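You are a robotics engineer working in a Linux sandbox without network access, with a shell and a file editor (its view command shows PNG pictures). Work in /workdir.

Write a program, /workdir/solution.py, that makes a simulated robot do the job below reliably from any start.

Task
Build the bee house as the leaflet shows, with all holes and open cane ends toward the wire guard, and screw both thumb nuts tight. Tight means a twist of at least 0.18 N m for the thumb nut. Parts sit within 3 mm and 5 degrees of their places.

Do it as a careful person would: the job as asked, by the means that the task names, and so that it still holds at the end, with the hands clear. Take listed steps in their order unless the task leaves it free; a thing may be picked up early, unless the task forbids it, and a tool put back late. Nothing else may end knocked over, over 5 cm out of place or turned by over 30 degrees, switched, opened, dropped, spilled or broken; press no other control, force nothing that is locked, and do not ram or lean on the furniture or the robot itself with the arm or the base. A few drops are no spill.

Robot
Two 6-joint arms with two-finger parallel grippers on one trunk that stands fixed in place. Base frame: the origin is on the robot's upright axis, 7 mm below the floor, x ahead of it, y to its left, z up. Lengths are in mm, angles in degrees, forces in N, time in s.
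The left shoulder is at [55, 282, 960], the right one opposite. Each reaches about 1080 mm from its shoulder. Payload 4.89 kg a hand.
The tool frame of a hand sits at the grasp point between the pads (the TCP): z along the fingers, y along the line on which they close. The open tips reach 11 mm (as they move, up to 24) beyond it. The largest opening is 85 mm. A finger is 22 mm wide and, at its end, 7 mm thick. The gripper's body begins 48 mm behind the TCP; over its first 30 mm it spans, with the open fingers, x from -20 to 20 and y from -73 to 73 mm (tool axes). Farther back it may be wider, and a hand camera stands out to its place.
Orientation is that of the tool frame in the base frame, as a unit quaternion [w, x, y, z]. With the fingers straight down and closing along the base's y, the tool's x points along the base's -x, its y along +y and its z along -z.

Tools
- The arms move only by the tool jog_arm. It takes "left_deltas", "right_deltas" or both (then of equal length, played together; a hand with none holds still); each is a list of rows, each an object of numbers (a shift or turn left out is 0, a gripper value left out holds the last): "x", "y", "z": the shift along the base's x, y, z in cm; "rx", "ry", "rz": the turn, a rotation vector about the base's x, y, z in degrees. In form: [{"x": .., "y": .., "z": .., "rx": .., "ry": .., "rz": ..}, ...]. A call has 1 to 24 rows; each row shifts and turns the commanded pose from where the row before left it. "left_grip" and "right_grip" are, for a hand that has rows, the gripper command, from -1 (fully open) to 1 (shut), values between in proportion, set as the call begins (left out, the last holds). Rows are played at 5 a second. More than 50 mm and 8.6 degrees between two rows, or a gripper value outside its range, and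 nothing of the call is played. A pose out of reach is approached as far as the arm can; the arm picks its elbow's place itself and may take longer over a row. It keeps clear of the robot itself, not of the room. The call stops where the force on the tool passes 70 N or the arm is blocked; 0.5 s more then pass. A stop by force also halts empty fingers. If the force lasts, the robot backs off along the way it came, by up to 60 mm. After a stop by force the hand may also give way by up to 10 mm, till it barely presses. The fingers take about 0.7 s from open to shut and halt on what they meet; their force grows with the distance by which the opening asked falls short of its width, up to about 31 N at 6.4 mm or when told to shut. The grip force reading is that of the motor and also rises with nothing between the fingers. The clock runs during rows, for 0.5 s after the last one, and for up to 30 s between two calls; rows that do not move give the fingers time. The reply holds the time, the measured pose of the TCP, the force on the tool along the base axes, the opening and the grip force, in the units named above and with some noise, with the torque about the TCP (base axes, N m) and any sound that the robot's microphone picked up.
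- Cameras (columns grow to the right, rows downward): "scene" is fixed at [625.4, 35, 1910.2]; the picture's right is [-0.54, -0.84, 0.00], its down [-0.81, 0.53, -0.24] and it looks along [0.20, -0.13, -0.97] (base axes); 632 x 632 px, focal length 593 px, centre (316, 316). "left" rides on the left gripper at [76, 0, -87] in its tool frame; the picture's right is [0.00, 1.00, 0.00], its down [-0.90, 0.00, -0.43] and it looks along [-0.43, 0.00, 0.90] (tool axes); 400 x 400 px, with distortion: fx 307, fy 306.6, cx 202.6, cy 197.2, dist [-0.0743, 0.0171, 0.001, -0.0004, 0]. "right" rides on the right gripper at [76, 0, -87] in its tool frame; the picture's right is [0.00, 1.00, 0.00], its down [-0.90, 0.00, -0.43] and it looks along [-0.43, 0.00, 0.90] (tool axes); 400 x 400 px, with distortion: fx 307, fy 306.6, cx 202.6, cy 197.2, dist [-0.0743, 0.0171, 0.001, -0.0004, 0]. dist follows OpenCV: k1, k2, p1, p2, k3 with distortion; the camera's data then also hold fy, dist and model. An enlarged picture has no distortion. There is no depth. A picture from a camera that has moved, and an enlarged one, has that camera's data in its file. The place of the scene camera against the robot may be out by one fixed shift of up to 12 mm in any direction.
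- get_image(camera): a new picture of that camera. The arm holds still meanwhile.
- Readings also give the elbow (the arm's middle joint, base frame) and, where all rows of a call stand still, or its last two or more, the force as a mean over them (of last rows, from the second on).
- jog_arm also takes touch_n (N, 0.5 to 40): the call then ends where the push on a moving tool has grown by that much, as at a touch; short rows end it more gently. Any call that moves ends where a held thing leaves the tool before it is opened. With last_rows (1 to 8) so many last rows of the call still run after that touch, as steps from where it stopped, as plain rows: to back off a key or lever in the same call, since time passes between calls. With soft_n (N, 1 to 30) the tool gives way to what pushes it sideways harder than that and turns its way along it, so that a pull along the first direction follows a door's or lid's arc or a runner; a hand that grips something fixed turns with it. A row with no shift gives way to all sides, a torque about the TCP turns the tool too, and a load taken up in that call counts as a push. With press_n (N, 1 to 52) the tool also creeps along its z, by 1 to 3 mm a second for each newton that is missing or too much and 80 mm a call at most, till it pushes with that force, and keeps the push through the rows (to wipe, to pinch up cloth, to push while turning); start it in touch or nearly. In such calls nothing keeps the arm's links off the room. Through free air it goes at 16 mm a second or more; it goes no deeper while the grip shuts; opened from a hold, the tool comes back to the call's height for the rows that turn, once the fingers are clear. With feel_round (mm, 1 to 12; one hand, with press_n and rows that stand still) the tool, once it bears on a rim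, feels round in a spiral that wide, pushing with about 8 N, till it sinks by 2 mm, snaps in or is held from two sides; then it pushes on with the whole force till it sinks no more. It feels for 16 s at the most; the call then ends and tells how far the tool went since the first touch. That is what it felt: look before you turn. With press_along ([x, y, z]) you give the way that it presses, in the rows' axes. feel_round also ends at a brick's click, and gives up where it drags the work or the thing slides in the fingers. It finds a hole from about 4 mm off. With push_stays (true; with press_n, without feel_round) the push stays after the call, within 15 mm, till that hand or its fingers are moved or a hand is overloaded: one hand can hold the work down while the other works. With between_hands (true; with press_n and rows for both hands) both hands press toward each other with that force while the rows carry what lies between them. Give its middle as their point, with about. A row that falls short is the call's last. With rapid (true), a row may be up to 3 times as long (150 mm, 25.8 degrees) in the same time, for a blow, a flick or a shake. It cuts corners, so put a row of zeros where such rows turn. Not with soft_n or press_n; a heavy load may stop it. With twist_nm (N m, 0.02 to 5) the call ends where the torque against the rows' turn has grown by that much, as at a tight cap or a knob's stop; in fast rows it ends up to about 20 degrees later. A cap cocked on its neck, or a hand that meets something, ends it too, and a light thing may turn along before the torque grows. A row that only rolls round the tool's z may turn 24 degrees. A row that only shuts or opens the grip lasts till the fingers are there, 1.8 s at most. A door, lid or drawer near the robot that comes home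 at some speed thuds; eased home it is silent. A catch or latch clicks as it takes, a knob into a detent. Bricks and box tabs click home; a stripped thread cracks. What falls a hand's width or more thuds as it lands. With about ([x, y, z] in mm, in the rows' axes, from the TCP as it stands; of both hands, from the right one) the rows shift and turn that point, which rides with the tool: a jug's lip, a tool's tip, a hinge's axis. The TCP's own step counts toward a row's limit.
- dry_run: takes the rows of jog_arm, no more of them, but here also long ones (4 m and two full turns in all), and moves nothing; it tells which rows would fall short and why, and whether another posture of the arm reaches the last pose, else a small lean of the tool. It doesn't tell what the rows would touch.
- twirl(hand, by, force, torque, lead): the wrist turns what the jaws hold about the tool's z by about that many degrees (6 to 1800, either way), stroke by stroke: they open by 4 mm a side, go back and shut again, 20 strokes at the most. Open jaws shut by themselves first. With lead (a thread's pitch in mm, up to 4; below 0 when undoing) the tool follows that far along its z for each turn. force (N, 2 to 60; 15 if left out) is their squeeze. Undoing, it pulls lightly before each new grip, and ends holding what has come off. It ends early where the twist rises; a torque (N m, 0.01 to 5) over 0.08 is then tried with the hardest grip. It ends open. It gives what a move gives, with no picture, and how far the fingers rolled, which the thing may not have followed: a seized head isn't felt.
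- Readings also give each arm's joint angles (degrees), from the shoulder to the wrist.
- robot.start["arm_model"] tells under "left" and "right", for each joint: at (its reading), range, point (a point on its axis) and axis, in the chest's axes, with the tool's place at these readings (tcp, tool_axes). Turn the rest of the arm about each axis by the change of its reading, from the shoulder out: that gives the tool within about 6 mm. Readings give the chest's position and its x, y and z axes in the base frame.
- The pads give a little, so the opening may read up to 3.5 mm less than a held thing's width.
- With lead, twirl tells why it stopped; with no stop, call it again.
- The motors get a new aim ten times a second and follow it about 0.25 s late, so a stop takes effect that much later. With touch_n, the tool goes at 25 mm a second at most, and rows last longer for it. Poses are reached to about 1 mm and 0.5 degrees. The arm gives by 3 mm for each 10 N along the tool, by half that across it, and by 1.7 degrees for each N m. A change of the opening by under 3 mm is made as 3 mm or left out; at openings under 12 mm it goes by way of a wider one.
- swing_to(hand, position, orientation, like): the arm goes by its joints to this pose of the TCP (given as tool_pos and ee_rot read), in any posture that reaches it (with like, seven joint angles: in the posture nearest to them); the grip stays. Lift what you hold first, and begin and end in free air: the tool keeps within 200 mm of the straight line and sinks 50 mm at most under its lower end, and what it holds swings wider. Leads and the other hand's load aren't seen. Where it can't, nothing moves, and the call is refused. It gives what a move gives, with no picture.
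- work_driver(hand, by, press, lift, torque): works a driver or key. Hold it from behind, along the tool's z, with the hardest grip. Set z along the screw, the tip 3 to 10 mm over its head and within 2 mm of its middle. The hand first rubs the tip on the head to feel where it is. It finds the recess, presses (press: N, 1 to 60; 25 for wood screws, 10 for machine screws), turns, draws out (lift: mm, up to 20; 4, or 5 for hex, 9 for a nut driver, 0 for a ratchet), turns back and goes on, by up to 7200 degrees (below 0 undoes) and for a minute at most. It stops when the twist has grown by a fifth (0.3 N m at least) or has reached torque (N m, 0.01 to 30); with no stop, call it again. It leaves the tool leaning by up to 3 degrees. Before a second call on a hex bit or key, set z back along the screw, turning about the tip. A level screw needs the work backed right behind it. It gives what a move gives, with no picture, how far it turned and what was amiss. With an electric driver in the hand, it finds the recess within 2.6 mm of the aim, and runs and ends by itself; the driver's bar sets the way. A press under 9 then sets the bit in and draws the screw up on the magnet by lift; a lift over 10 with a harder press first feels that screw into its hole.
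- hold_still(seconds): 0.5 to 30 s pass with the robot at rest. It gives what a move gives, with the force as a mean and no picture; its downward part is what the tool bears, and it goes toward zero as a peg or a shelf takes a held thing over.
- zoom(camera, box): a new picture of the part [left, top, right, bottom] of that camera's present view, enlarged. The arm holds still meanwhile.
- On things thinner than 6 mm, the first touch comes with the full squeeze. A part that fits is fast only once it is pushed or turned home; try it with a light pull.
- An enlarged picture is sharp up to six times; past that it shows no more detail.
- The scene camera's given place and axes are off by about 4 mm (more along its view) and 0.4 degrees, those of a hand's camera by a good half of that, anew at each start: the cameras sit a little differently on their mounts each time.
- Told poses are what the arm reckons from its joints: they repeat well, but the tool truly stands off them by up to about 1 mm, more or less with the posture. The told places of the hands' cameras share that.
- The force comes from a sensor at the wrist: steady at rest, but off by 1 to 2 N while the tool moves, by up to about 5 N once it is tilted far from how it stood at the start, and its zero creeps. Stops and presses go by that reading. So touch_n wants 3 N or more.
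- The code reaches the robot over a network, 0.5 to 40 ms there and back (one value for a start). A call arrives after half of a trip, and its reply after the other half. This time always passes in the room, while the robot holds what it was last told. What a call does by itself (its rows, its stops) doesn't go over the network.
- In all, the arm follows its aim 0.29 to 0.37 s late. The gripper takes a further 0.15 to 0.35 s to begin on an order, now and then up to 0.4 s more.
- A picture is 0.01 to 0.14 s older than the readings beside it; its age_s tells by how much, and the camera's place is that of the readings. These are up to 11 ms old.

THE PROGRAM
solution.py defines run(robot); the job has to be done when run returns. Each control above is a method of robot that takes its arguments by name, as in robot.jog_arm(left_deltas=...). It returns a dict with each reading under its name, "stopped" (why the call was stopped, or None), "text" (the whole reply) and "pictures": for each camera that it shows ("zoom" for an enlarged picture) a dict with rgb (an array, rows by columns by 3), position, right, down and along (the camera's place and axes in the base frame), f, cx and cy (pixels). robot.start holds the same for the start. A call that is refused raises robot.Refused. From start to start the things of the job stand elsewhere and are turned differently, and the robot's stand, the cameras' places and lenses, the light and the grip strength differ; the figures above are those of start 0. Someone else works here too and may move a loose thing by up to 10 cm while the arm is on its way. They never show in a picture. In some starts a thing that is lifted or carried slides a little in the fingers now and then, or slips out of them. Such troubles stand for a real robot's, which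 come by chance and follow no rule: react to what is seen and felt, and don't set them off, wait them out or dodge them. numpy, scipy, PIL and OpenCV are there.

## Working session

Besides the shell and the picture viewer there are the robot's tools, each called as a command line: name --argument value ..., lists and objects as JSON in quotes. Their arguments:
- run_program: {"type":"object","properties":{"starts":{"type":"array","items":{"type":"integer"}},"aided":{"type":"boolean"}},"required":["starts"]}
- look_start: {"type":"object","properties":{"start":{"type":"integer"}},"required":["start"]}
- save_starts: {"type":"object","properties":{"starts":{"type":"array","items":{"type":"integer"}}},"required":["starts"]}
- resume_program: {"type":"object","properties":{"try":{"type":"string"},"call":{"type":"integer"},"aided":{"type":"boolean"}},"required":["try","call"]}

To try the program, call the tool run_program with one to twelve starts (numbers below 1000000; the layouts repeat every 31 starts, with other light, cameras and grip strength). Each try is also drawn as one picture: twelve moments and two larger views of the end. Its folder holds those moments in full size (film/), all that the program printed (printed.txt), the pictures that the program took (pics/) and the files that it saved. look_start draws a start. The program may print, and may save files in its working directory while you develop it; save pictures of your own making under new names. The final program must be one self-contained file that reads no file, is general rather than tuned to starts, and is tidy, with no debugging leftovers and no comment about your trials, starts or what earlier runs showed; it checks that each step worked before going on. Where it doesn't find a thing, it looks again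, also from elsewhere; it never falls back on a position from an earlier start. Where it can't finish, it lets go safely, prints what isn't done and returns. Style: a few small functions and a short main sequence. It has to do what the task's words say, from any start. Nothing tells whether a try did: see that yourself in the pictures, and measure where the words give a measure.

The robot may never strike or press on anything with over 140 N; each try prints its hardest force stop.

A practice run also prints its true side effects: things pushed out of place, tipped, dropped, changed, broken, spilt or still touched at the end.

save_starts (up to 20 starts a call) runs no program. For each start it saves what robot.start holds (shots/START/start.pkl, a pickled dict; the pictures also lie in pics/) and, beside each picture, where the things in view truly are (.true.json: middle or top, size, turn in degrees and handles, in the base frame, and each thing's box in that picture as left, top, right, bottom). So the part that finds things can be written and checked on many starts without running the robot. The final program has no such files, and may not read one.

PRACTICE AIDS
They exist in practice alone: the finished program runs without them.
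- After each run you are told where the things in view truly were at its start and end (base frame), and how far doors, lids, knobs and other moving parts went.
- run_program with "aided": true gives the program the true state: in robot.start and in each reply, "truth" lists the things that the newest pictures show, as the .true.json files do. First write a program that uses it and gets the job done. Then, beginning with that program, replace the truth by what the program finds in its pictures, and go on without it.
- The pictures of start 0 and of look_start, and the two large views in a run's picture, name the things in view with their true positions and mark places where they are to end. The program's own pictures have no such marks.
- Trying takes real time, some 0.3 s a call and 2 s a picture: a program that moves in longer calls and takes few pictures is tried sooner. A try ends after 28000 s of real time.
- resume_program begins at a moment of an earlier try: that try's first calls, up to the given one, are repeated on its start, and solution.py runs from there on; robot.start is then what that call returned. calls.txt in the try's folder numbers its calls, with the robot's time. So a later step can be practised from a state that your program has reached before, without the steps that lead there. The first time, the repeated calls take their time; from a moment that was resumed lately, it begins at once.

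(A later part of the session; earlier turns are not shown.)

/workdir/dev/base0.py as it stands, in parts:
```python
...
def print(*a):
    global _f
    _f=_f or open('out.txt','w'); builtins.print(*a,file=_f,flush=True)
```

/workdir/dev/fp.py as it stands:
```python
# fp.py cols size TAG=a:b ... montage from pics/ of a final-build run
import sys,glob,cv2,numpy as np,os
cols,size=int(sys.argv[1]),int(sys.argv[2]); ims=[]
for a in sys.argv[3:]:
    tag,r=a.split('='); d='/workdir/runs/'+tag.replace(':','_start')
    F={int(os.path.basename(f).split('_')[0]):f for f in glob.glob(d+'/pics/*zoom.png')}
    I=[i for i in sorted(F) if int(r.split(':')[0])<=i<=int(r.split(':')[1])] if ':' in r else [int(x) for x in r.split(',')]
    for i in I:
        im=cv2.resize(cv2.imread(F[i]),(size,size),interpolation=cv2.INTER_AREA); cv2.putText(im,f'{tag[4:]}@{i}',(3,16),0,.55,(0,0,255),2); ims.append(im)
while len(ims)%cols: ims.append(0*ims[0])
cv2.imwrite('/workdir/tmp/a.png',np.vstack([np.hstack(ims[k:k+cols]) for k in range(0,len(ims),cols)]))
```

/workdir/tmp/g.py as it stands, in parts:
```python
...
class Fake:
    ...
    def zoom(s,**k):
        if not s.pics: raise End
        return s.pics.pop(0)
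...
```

```bash
cd /workdir; cat src/55_survey.py src/50_bench.py; ls runs/034_start259 runs/034_start259/pics | tail -60; tail -90 runs/034_start259/calls.txt | cut -c1-200
```

```text
# -------------------------------------------------------------------------------------- survey

def overviews(bench, place=None):
    """More and more pictures of the table: round a place, of all of it, then from the hands."""
    for points in [None] if place is None else [np.array([place, [*place[:2], bench.table]]), None]:
        bench.park()
        yield bench.look(bench.scene, points, 190)
    posts = grid((540, 740), range(-600, 601, 240), [bench.table + 350])
    for post in posts if place is None else posts[np.argsort(norm(posts + [130, 0, 0] - place, axis=1))]:
        arm = min(bench.arms, key=lambda arm: norm(post - arm.shoulder))
        bench.park(arm)
        bench.travel(arm, arm.drawn_in(shift(*post) @ DOWN), 85)
        yield bench.look(arm.camera)


def either_way(bench, views, things, spread):
    """Search for the things as they stand and as their double; keep the better and return its merit."""
    def rated(merit):
        return merit * (spread is not ANYHOW or bench.supports(first)), first.T

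    first, found = things[0], []
    for T in first.T @ first.doubles:
        put(things, T)
        found.append(rated(search_freely(views, things) if spread is ANYHOW else search_near(views, things, spread)))
    found += [rated(refined(views, things, T @ double, spread)[0]) for _, T in found for double in first.doubles[1:]]
    note('either', np.array([m for m, _ in found]))
    return keep_best(things, found)


def inspect(bench, thing, arms, spread=ON_TABLE, least=FOUND):
    """Measure a roughly known thing from near by.  Returns the views, or none if it isn't there."""
    def showing_an_end(sight):
        return -3 * sight[2] - weight * abs(abs(sight @ depth) - slant)

    def from_another_side(sight):
        return -12 * abs(sight @ unit(thing.middle - views[0].T[:3, 3]) - 0.75)

    lot, depth = bench.lot(thing), thing.T[:3, 1]
    slant, margin = 0.6 if thing.kind == "block" else 0.4, 50 if spread is ANYHOW else 35
    weight = 8 * (1 - abs(depth[2])) * (thing.kind in ("tray", "block", "cane", "panel") or thing is bench.stand)
    try:
        views = [bench.view_from_hand(lot, arms, showing_an_end, margin)]
        if spread is ANYHOW:
            views.append(bench.view_from_hand(lot, [views[0].camera.arm], from_another_side, margin))
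    except Trouble:
        return []
    for view in views:
        view.ignore([other for other in bench.obstacles(*lot) if spread is ANYHOW])
    merit = either_way(bench, views, lot, spread)
    note('inspect', thing.name, views[0].camera.name, round(merit, 2), step_between(shift(z=bench.table), thing.T), bench.supports(thing))
    return views if merit > least else []


def sightings(bench, thing, view, yaw):
    """The poses in which the view may show the thing, the likeliest first."""
    lot, loose = bench.lot(thing), thing in bench.parts
    view.ignore(bench.obstacles(*lot))
    found = [(search_table(view, lot, turn(z=yaw) @ rest, bench.table, stacked) - 0.05 * stacked, thing.T)
             for stacked in {False, loose} for rest in thing.rests]
    note('FIND', thing.name, view.camera.name, *[f"{m:.2f} {step_between(shift(z=bench.table), T).round().astype(int)}" for m, T in found])
    return [T for merit, T in sorted(found, key=lambda guess: -guess[0])[:3] if merit > FOUND / 2]


def find(bench, thing):
    """Find a thing that is not where it should be, however it lies."""
    lot, last = bench.lot(thing), thing.T
    spread = ANYHOW if thing in bench.parts else ON_TABLE
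    for count, view in enumerate(overviews(bench, thing.middle if thing.middle[2] > bench.table else None)):
        for T in sightings(bench, thing, view, bearing(last[:3, 0])):
            put(lot, T)
            if inspect(bench, thing, bench.arms, spread, max(FOUND, SURE - 0.06 * count)):
                return
        put(lot, NOWHERE)
    put(lot, last)
    raise Trouble(f"the {thing.name} can't be found")


def locate(bench, thing):
    """Measure a thing anew, wherever it is.  A view counts only if it was aimed at where the thing turns out to be."""
    before, least = thing.T, SURE if thing in bench.parts else FOUND
    for _ in range(2):
        aim = thing.middle
        if not (bench.supports(thing) and inspect(bench, thing, bench.arms, least=least)):
            break
        if norm(thing.middle - aim) < 20:
            return
    put(bench.lot(thing), before)
    find(bench, thing)


def find_table_edge(bench):
    """Find the line in front of all the things at which the table's colour ends.  Returns a pose under it."""
    def colours(points):
        pixels = view.pixels(points * [1, 1, 0] + bench.table * UP)[0].astype("f4")
        return np.log(10 + cv2.remap(view.image, pixels, None, cv2.INTER_LINEAR, borderMode=cv2.BORDER_REPLICATE))

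    view, ways = next(overviews(bench)), [turn(z=yaw) for yaw in np.arange(-22, 22, 0.25)]
    lines = np.array([way @ shift((bench.area.corners @ way[:3, 0]).min() - gap)
                      for way in ways for gap in range(-5, 145)])
    points = lines[:, None, :3, 3] + np.arange(-400, 401, 20)[:, None] * lines[:, None, :3, 1]
    outside, inside = (colours(points + 3 * side * lines[:, None, :3, 0]) for side in SIDES)
    grey = np.median(colours(bench.area.wire[None]), axis=1)
    merits = np.median(norm(outside - inside, axis=2) - 1.5 * norm(inside - grey, axis=2), axis=1)
    note('edge', merits.max(), step_between(np.eye(4), lines[merits.argmax()]), merits.argmax() % 150, merits.reshape(-1, 150).max(0)[abs(np.arange(150) - merits.argmax() % 150) > 9].max())
    if merits.max() < 0.15:
        raise Trouble("the table's edge can't be found")
    return lines[merits.argmax()]


def in_rack(cane, nest):
    return shift(RACK_PITCH * nest, 0, 6 + cane.shape.high[2])


def fill_holders(bench):
    """Assume canes in the rack and panels in the stand, to search for each lot as a whole."""
    for cane, nest in zip(bench.of_kind("cane"), (-3, -1, 1, 3, -4, -2, 0, 2, 4)):
        cane.holder, cane.T = bench.rack, in_rack(cane, nest)
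    for panel, side in zip(bench.of_kind("panel"), SIDES):
        panel.holder, panel.T = bench.stand, shift(0, 22 * side, 6)


def sort_canes(bench, views):
    """Find in which nest of the rack each cane lies, and which way round.  Returns those not there."""
    def best_of(poses):
        return best_guess(views, [cane], guesses(views, [cane], poses, shifts, 1.5), ON_TABLE / 4, FINE)

    nests, canes = set(range(-4, 5)), bench.of_kind("cane")
    shifts = grid(range(-4, 5), range(-10, 11)) @ bench.rack.T[:3, :3].T
    for cane in canes:
        cane.T = NOWHERE
    for cane in canes:
        best_of([bench.rack.T @ in_rack(cane, nest) @ way for nest in nests for way in cane.doubles])
        merit = best_of(cane.T @ cane.doubles)
        note(cane.name, round(merit, 2), step_between(np.eye(4), inv(bench.rack.T) @ cane.T))
        if merit > FOUND:
            nests.discard(round((inv(bench.rack.T) @ cane.T)[0, 3] / RACK_PITCH))
        else:
            cane.holder, cane.T = None, NOWHERE
    refined(views, [bench.rack], bench.rack.T, ON_TABLE, COARSE)
    return [cane for cane in canes if not cane.holder]


def calibrate_on_pads(arm):
    """Find where the hand's camera sits from how it sees its own finger pads."""
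    pairs, shifts = [], grid(*[range(-10, 11)] * 3)
    for width in (20, 50, 85):
        arm.grip(width)
        pads = body(pad_shape(arm.width), arm.T)
        pairs.append((View(arm.camera.picture(corners_of([pads]), 9), arm.camera, []), pads))
    score = sum(edge_score(view, placed_edges(pads.T, Sight(view, pads).edges), shifts, 1.5) for view, pads in pairs)
    arm.camera.T = arm.camera.T @ shift(*-shifts[score.argmax()] @ pairs[0][0].T[:3, :3])
    fit(pairs, [([arm.camera], None, np.repeat([1, 0.1], 3))], (0.7, 0.5, 0.4))
    return pairs


def calibrate_hand(bench, arm):
    """Find how the hand's camera is mounted.  Returns the table's height as this hand sees it."""
    for thing in sorted(bench.of_kind("tray", "roof", "floor"), key=lambda thing: norm(thing.middle - arm.shoulder)):
        bench.view_from_hand([thing], [arm], lambda sight: 0, 60)
        pairs = calibrate_on_pads(arm)
        if views := inspect(bench, thing, [arm], AT_ANY_HEIGHT):
            for side in SIDES:
                views.append(bench.view_from_hand([thing], [arm], lambda sight: 3 * min(0.5, side * sight[1]), 12))
            freedoms = [([arm.camera], None, np.repeat([1, 0.3], 3)), ([thing], shift(*thing.middle), AT_ANY_HEIGHT)]
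            fit(pairs + [(view, thing) for view in views], freedoms, CLOSE)
            note('mount', arm.name, step_between(np.eye(4), arm.camera.T), [round(merit_of([view], [thing]), 2) for view in views], thing.T[2, 3])
            if all(Sight(view, thing).hits().mean() > 0.65 for view in views):
                return thing.T[2, 3]
    raise Trouble(f"the {arm.name} hand's camera could not be calibrated")


def calibrate_scene(bench):
    """Find how the scene camera is mounted from the things that the hands have measured."""
    view, things, true = next(overviews(bench)), bench.of_kind("floor", "roof", "tray", "block"), bench.floor.T
    search_near([view], things, np.repeat([10, 0.5], 3))
    bench.scene.T = inv(view.told) @ true @ inv(bench.floor.T) @ view.T
    put(things, true)
    fit(product([view], things), [([bench.scene], None, np.repeat([10, 0.5], 3))], COARSE)
    search_near([view], [bench.leaflet])
    note('scene', step_between(np.eye(4), bench.scene.T), merit_of([view], things))


def spot_all(bench, things):
    """Find roughly where the things stand, from as many overviews as that takes."""
    missing = list(things)
    for view in overviews(bench):
        for thing in list(missing):
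            merit = search_table(view, bench.lot(thing), thing.rests[0], bench.table)
            note('coarse', view.camera.name, thing.name, round(merit, 2))
            if merit > FOUND:
                view.ignore(bench.lot(thing))
                missing.remove(thing)
            else:
                put(bench.lot(thing), NOWHERE)
        if not missing:
            return
    raise Trouble(f"the {missing[0].name} can't be found")


def survey(bench):
    """Draw the arms back, find everything from above and measure it from the hands."""
    for arm in bench.arms:
        over_home = shift(z=max(0, arm.T[2, 3] - arm.home[2, 3])) @ arm.home
        arm.move(line(arm.aim, over_home) + line(over_home, arm.home))
    fill_holders(bench)
    things = [*bench.of_kind("roof", "floor"), bench.rack, *bench.of_kind("tray"), bench.stand,
              *bench.of_kind("block", "nut")]
    spot_all(bench, [bench.leaflet, *things])
    bench.table = np.mean([calibrate_hand(bench, arm) for arm in bench.arms])
    for thing in (bench.leaflet, *things):
        put(bench.lot(thing), shift(z=bench.table - thing.T[2, 3]) @ thing.T)
    seen = {thing: inspect(bench, thing, bench.arms) for thing in sorted(things, key=lambda thing: thing.T[1, 3])}
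    lost = [thing for thing in things if not seen[thing]]
    for thing in lost:
        put(bench.lot(thing), NOWHERE)
    for thing in lost:
        find(bench, thing)
    calibrate_scene(bench)
    for cane in sort_canes(bench, seen[bench.rack] or inspect(bench, bench.rack, bench.arms)):
        find(bench, cane)
    bench.mark_area()


# ------------------------------------------------------------------------------------ the bench

def gap_between(a, b, far):
    """Roughly the distance between two things, up to far."""
    for one, other in ((a, b), (b, a)):
        T, low, high = inv(other.T) @ one.T, other.shape.low - far, other.shape.high + far
        corners = placed(T, one.shape.corners)
        if (corners.min(0) > high).any() or (corners.max(0) < low).any():
            break
        points = placed(T, one.shape.wire)
        far = other.shape.distance(points[((points > low) & (points < high)).all(1)]).min(initial=far)
        if far <= 0:
            break
    return far


def clearance(bodies, obstacles, far):
    middles, radii = np.reshape([o.middle for o in obstacles], (-1, 3)), np.array([o.shape.radius for o in obstacles])
    for one in bodies:
        for near in np.flatnonzero(norm(middles - one.middle, axis=1) < radii + one.shape.radius + far):
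            far = gap_between(one, obstacles[near], far) if far > 0 else far
    return far


class Bench:
    """The robot and all that is known of the things on its table."""

    def __init__(self, robot):
        self.robot, self.scene = robot, Camera(robot, "scene")
        self.arms = [Arm(robot, "left"), Arm(robot, "right")]
        self.floor, self.rack, self.stand, self.leaflet = make_floor(), make_rack(), make_stand(), make_leaflet()
        self.parts = make_parts()
        self.things = [self.leaflet, self.floor, self.rack, self.stand, *self.parts]
        self.table = 740.0  # a usual height, till it has been measured
        self.edge = shift(-999)  # on the table's front edge, with x pointing inward; out of reach till it has been seen
        self.area = None

    def mark_area(self):
        """The table surely reaches as far as the things on it stand."""
        feet = corners_of(self.things)[:, :2]
        self.area = Shape([prism(feet[ConvexHull(feet).vertices], 2, -9, 9)])

    def of_kind(self, *kinds):
        return [thing for kind in kinds for thing in self.things if thing.kind == kind]

    def lot(self, thing):
        """The thing and all that rests in it."""
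        return [thing] + [part for part in self.parts if part.holder is thing]

    @property
    def house(self):
        return self.lot(self.floor)

    def obstacles(self, *leaving_out):
        leaving_out += tuple(arm.held for arm in self.arms)
        return [thing for thing in self.things if thing not in leaving_out]

    def supports(self, thing):
        """Whether the thing would rest on something, neither floating nor sunk into the table."""
        height = corners_of([thing])[:, 2].min() - self.table
        return height > -3 and clearance([thing], self.obstacles(*self.lot(thing)), min(height, 3)) < 3

    def off_table(self, thing):
        """How far a thing is over the table or in front of it."""
        corners = corners_of([thing])
        return max(corners[:, 2].min() - self.table, ((self.edge[:3, 3] - corners) @ self.edge[:3, 0]).min())

    def room(self, arm, T, width, obstacles, load=None, far=20.0):
        """How far the arm at a pose, with a load (thing, grasp), keeps off obstacles and table."""
        bodies = arm.bodies(T, width)
        far = min(far, *map(self.off_table, bodies))
        return clearance(bodies + ([body(load[0].shape, T @ inv(load[1]))] if load else []), obstacles, far)

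    def route(self, arm, A, B, width, obstacles, load=None):
        """The lowest clear way up, across and down from one tool pose to another, or None."""
        def clear(poses, margin):
            return all(self.room(arm, T, width, obstacles, load, margin) >= margin for T in poses)

        margins = [self.room(arm, T, width, obstacles, load, 16) for T in (A, B)]
        margins = min(margins[0], 0.7 * margins[0]) - 0.5, max(0, 0.7 * margins[1] - 0.5)
        for lift, long_way in sorted(product(range(0, 330, 30), (False, True)), key=lambda way: way[0] + 400 * way[1]):
            above = [shift(z=max(A[2, 3], B[2, 3]) + lift - T[2, 3]) @ T for T in (A, B)]
            tops = [arm.drawn_in(T) for T in above]
            legs = [(A, above[0], False), (*tops, long_way), (above[1], B, False)]
            up, across, down = ([arm.drawn_in(T) for T in line(P, Q, 20, way)] for P, Q, way in legs)
            if ((arm.spare_reach(np.array(across)) > -5).all() and clear(tops + across, 16)
                    and clear(up, margins[0]) and clear(down, margins[1])):
                poses = [T for P, Q, way in legs if not np.allclose(P, Q) for T in line(P, Q, 42, way)]
                return [arm.drawn_in(T) for T in poses] + [B]
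        return None

    def in_the_way(self, arm):
        other_arm = [b for other in self.arms if other is not arm for b in other.bodies()]
        return [thing for thing in self.things if thing is not arm.held] + other_arm

    def travel(self, arm, T, width=None):
        """Take the arm to a pose, and its fingers to an opening, around everything else."""
        load = arm.held and (arm.held, arm.grasp)
        way = self.route(arm, arm.aim, T, max(arm.width, width or 0), self.in_the_way(arm), load)
        if way is None:
            raise Trouble(f"there is no clear way for the {arm.name} arm")
        arm.move(way, width)

    def park(self, sparing=None):
        """Draw the idle arms back from the table."""
        for arm in self.arms:
            if arm is not sparing and not arm.held and not arm.at_home:
                self.travel(arm, arm.home)

    def look(self, camera, points=None, margin=15.0):
        robot = [b for arm in self.arms for b in arm.bodies()]
        return View(camera.picture(points, margin), camera, self.things + robot)

    def view_from_hand(self, things, arms, liking, margin):
        """Look at things from the free viewpoint whose line of sight is liked best."""
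        corners, choices = corners_of(things), []
        middle = (corners.min(0) + corners.max(0)) / 2
        distance = max(200, 1.7 * norm(corners - middle, axis=1).max() + 50)
        for arm, yaw, lean, farther in product(arms, range(0, 360, 15), (-25, 0, 20, 40), (0, 60, 130)):
            camera = turn(z=yaw) @ DOWN @ turn(y=-lean) @ arm.camera.fixing
            sight = camera[:3, :3] @ unit(np.array([0, -0.1, 1]))
            camera[:3, 3] = middle - (distance + farther) * sight
            T = camera @ inv(arm.camera.fixing)
            effort = norm(turn_of(T @ inv(arm.T))) / 400 + norm(middle - arm.shoulder) / 300 + farther / 200
            if arm.spare_reach(T) > 0 and abs(arm.spin_of(T)) < 150:
                hidden = np.any([hidden_by(t, corners, camera[:3, 3], -3) for t in self.obstacles(*things)], axis=0)
                choices.append((effort + (lean > 20) + 3 * hidden.mean() - liking(sight), arm, T))
        for _, arm, T in sorted(choices, key=lambda choice: choice[0]):
            busy = [b for other in self.arms if other.held for b in [other.held, *other.bodies()]]
            if self.room(arm, T, 85, self.obstacles() + busy, far=40) >= 40:
                self.park(arm)
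                self.travel(arm, T, 85)
                return self.look(arm.camera, corners, margin)
        raise Trouble(f"no hand can get a view of the {things[0].name}")
718_zoom.json
718_zoom.png
721_zoom.json
721_zoom.png
723_zoom.json
723_zoom.png
729_zoom.json
729_zoom.png
734_zoom.json
734_zoom.png
739_zoom.json
739_zoom.png
743_zoom.json
743_zoom.png
747_zoom.json
747_zoom.png
752_zoom.json
752_zoom.png
756_zoom.json
756_zoom.png
760_zoom.json
760_zoom.png
764_zoom.json
764_zoom.png
766_zoom.json
766_zoom.png
768_zoom.json
768_zoom.png
774_zoom.json
774_zoom.png
777_zoom.json
777_zoom.png
778_zoom.json
778_zoom.png
781_zoom.json
781_zoom.png
783_zoom.json
783_zoom.png
789_zoom.json
789_zoom.png
794_zoom.json
794_zoom.png
799_zoom.json
799_zoom.png
803_zoom.json
803_zoom.png
807_zoom.json
807_zoom.png
812_zoom.json
812_zoom.png
816_zoom.json
816_zoom.png
820_zoom.json
820_zoom.png
824_zoom.json
824_zoom.png
826_zoom.json
826_zoom.png
828_zoom.json
828_zoom.png
680 1900.6 s zoom
681 1912.7 s jog_arm
682 1913.6 s jog_arm
683 1918.5 s jog_arm
684 1918.5 s zoom
685 1928.0 s jog_arm
686 1933.5 s jog_arm
687 1934.6 s jog_arm
688 1934.6 s zoom
689 1941.1 s jog_arm
690 1942.2 s jog_arm
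691 1947.7 s jog_arm
692 1948.7 s jog_arm
693 1948.8 s zoom
694 1954.8 s jog_arm
695 1955.9 s jog_arm
696 1960.8 s jog_arm
697 1960.8 s zoom
698 1971.2 s jog_arm
699 1976.3 s jog_arm
700 1976.3 s zoom
701 1983.1 s jog_arm
702 1988.6 s jog_arm
703 1989.7 s jog_arm
704 1989.7 s zoom
705 1999.8 s jog_arm
706 1999.9 s zoom
707 2005.7 s jog_arm
708 2005.7 s zoom
709 2011.9 s jog_arm
710 2015.0 s jog_arm
711 2020.7 s jog_arm
712 2026.2 s jog_arm
713 2027.5 s jog_arm
714 2027.5 s zoom
715 2033.3 s jog_arm
716 2034.5 s jog_arm
717 2034.5 s zoom
718 2037.5 s zoom
719 2058.2 s jog_arm
720 2059.6 s jog_arm
721 2059.6 s zoom
722 2065.6 s jog_arm
723 2065.6 s zoom
724 2075.6 s jog_arm
725 2076.5 s jog_arm
726 2082.1 s jog_arm
727 2083.6 s jog_arm
728 2083.6 s zoom
729 2092.9 s jog_arm
730 2094.4 s jog_arm
731 2099.9 s jog_arm
732 2101.0 s jog_arm
733 2101.0 s zoom
734 2109.4 s jog_arm
735 2110.5 s jog_arm
736 2116.0 s jog_arm
737 2116.9 s jog_arm
738 2116.9 s zoom
739 2129.2 s jog_arm
740 2130.1 s jog_arm
741 2135.0 s jog_arm
742 2135.0 s zoom
743 2144.5 s jog_arm
744 2150.0 s jog_arm
745 2151.0 s jog_arm
746 2151.1 s zoom
747 2157.5 s jog_arm
748 2158.6 s jog_arm
749 2164.1 s jog_arm
750 2165.2 s jog_arm
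751 2165.2 s zoom
752 2171.2 s jog_arm
753 2172.3 s jog_arm
754 2177.2 s jog_arm
755 2177.2 s zoom
756 2187.6 s jog_arm
757 2192.7 s jog_arm
758 2192.7 s zoom
759 2199.5 s jog_arm
760 2205.0 s jog_arm
761 2206.0 s jog_arm
762 2206.1 s zoom
763 2216.2 s jog_arm
764 2216.2 s zoom
765 2222.2 s jog_arm
766 2222.2 s zoom
767 2228.8 s jog_arm
768 2231.8 s jog_arm
769 2237.2 s jog_arm
```

View /workdir/runs/034_start259/film.png

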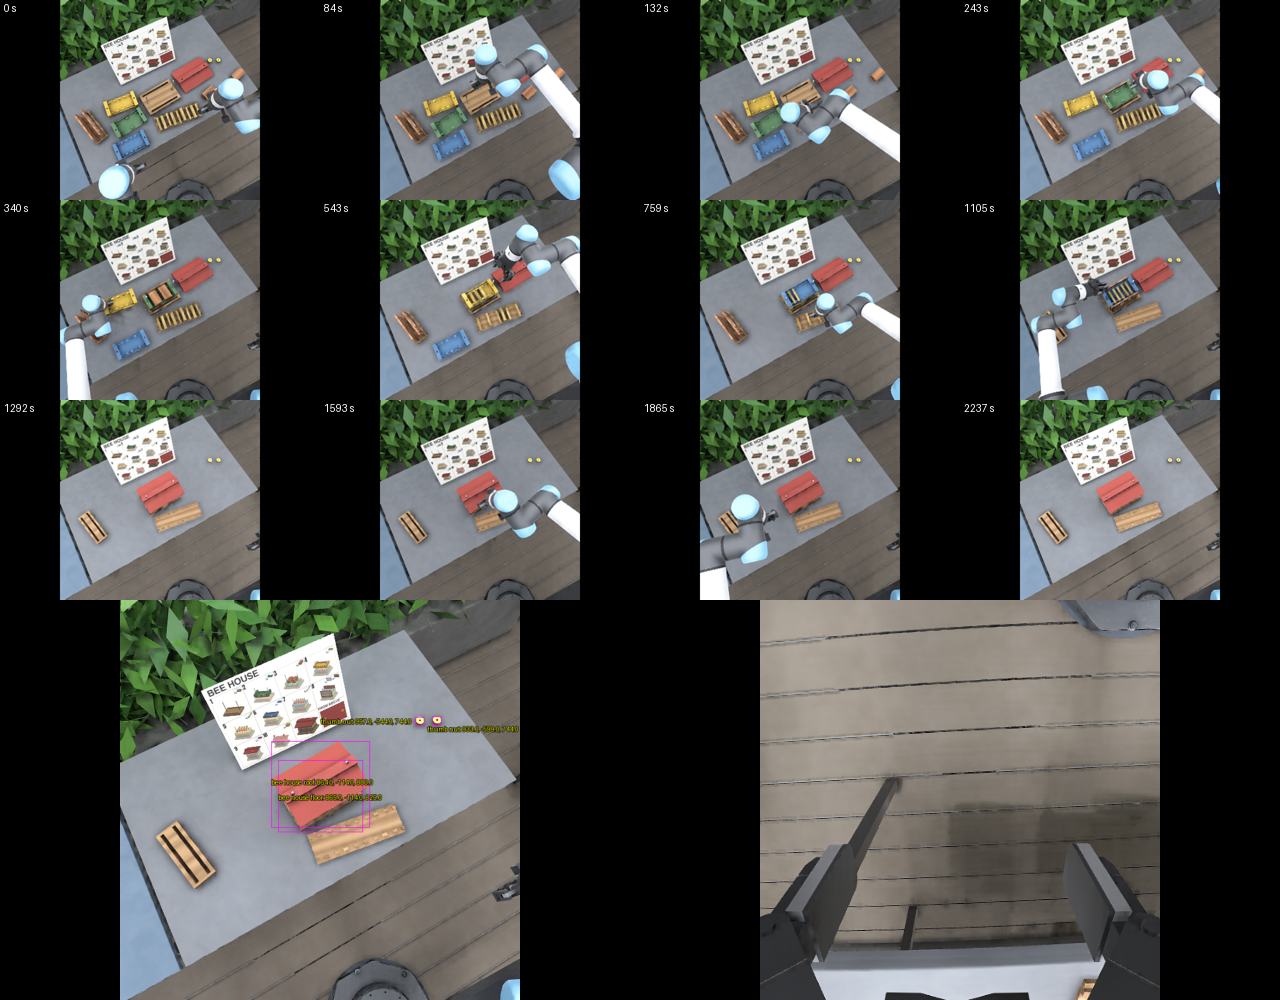

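```bash
cd /workdir; python - <<'E'
import glob,os
d='runs/034_start259'
I=sorted(int(os.path.basename(f).split('_')[0]) for f in glob.glob(d+'/pics/*zoom.png'))
Z=[l.split()[:2] for l in open(d+'/calls.txt') if 'zoom' in l]
print([(i,z[0],z[1]) for i,z in zip(I,Z) if 700<float(z[1])<1400])
E
python dev/flayers.py 034 259 260 261 262 263 265
```

```text
[(334, '294', '711.6'), (341, '300', '724.9'), (342, '301', '725.4'), (347, '306', '732.9'), (350, '309', '738.1'), (351, '310', '738.2'), (353, '312', '744.6'), (358, '316', '758.7'), (364, '322', '771.6'), (365, '323', '772.1'), (368, '326', '777.1'), (371, '329', '782.4'), (372, '330', '782.5'), (374, '332', '788.9'), (380, '337', '803.5'), (386, '343', '816.6'), (387, '344', '817.0'), (390, '347', '822.2'), (393, '350', '826.7'), (394, '351', '826.8'), (396, '353', '833.2'), (402, '358', '848.7'), (413, '369', '877.4'), (420, '375', '893.7'), (422, '377', '899.3'), (424, '379', '909.0'), (426, '381', '914.7'), (430, '385', '936.1'), (440, '394', '954.7'), (441, '395', '955.2'), (445, '399', '961.5'), (448, '402', '966.4'), (449, '403', '966.4'), (451, '405', '972.9'), (455, '409', '985.9'), (463, '416', '1002.8'), (466, '419', '1009.4'), (469, '422', '1016.3'), (489, '441', '1057.9'), (496, '448', '1073.3'), (499, '451', '1080.0'), (502, '454', '1086.9'), (518, '469', '1128.5'), (521, '472', '1137.5'), (532, '482', '1163.9'), (535, '485', '1170.8'), (536, '486', '1173.7'), (539, '489', '1195.2'), (541, '491', '1200.6'), (546, '496', '1218.4'), (552, '501', '1235.5'), (557, '506', '1251.2'), (561, '510', '1268.9'), (565, '514', '1284.8'), (571, '519', '1298.8'), (575, '523', '1310.8'), (578, '526', '1325.8'), (582, '530', '1339.0'), (584, '532', '1348.7'), (586, '534', '1354.4'), (593, '540', '1375.9'), (596, '543', '1383.0'),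 (597, '544', '1385.8')]
/workdir/runs/034_start260 10 [163, 183, 229, 256, 283, 310, 395, 421, 447, 495]
```

View /workdir/tmp/a.png

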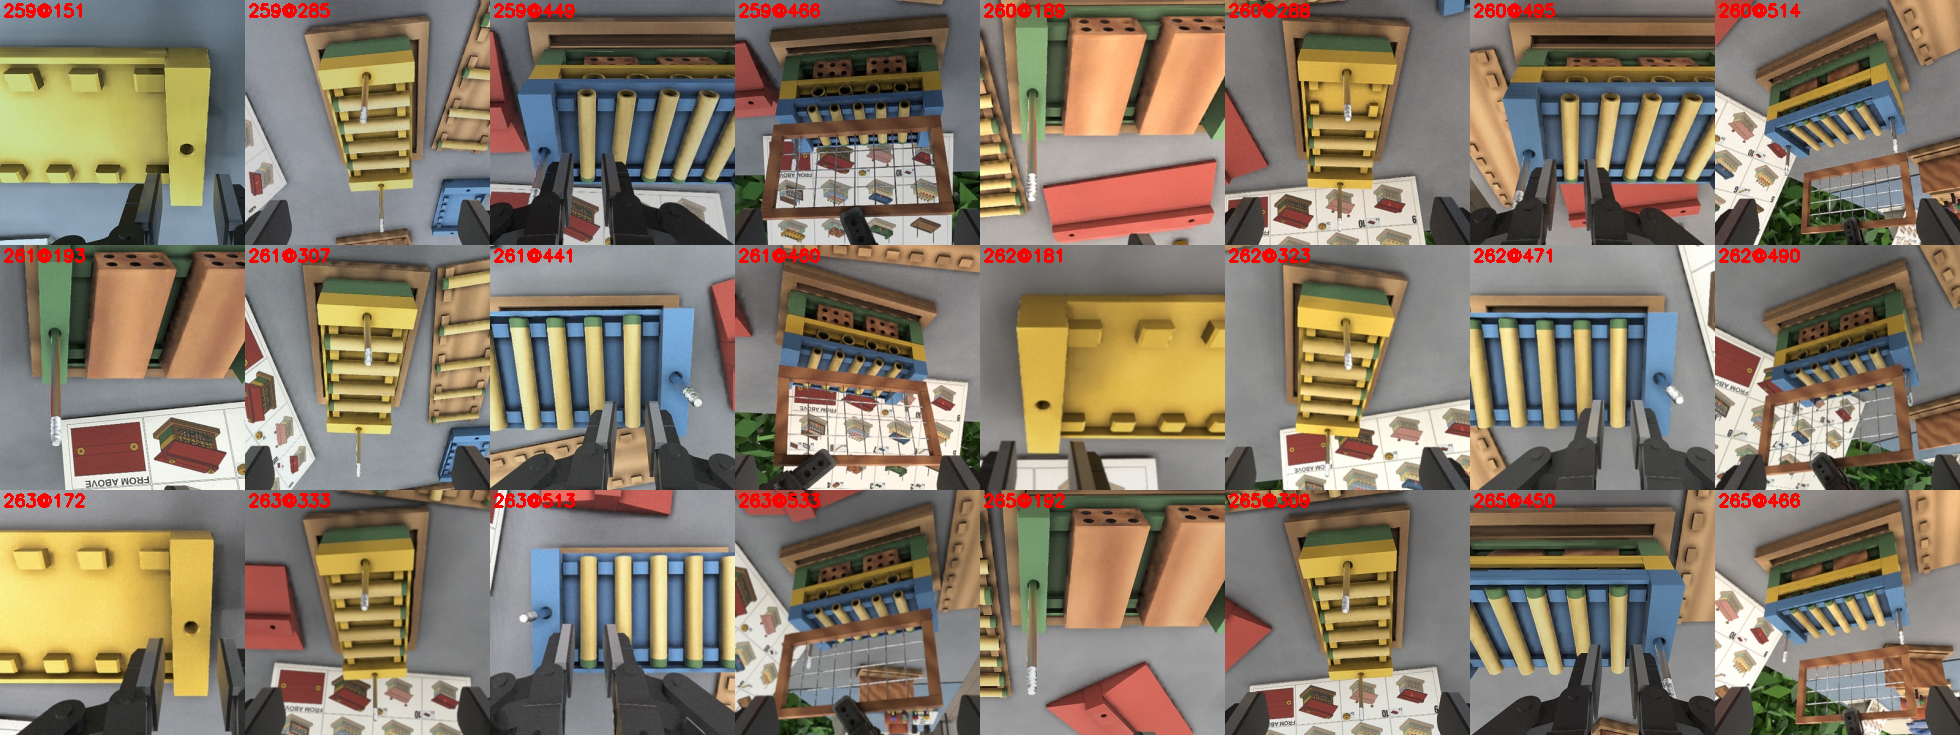

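```bash
cd /workdir; python dev/fp.py 5 380 034:259=402,413,420,422,424,426,430,440,449,451,466,499,518,521,532,535,536,539,541,546
```

```text
(no output)
```

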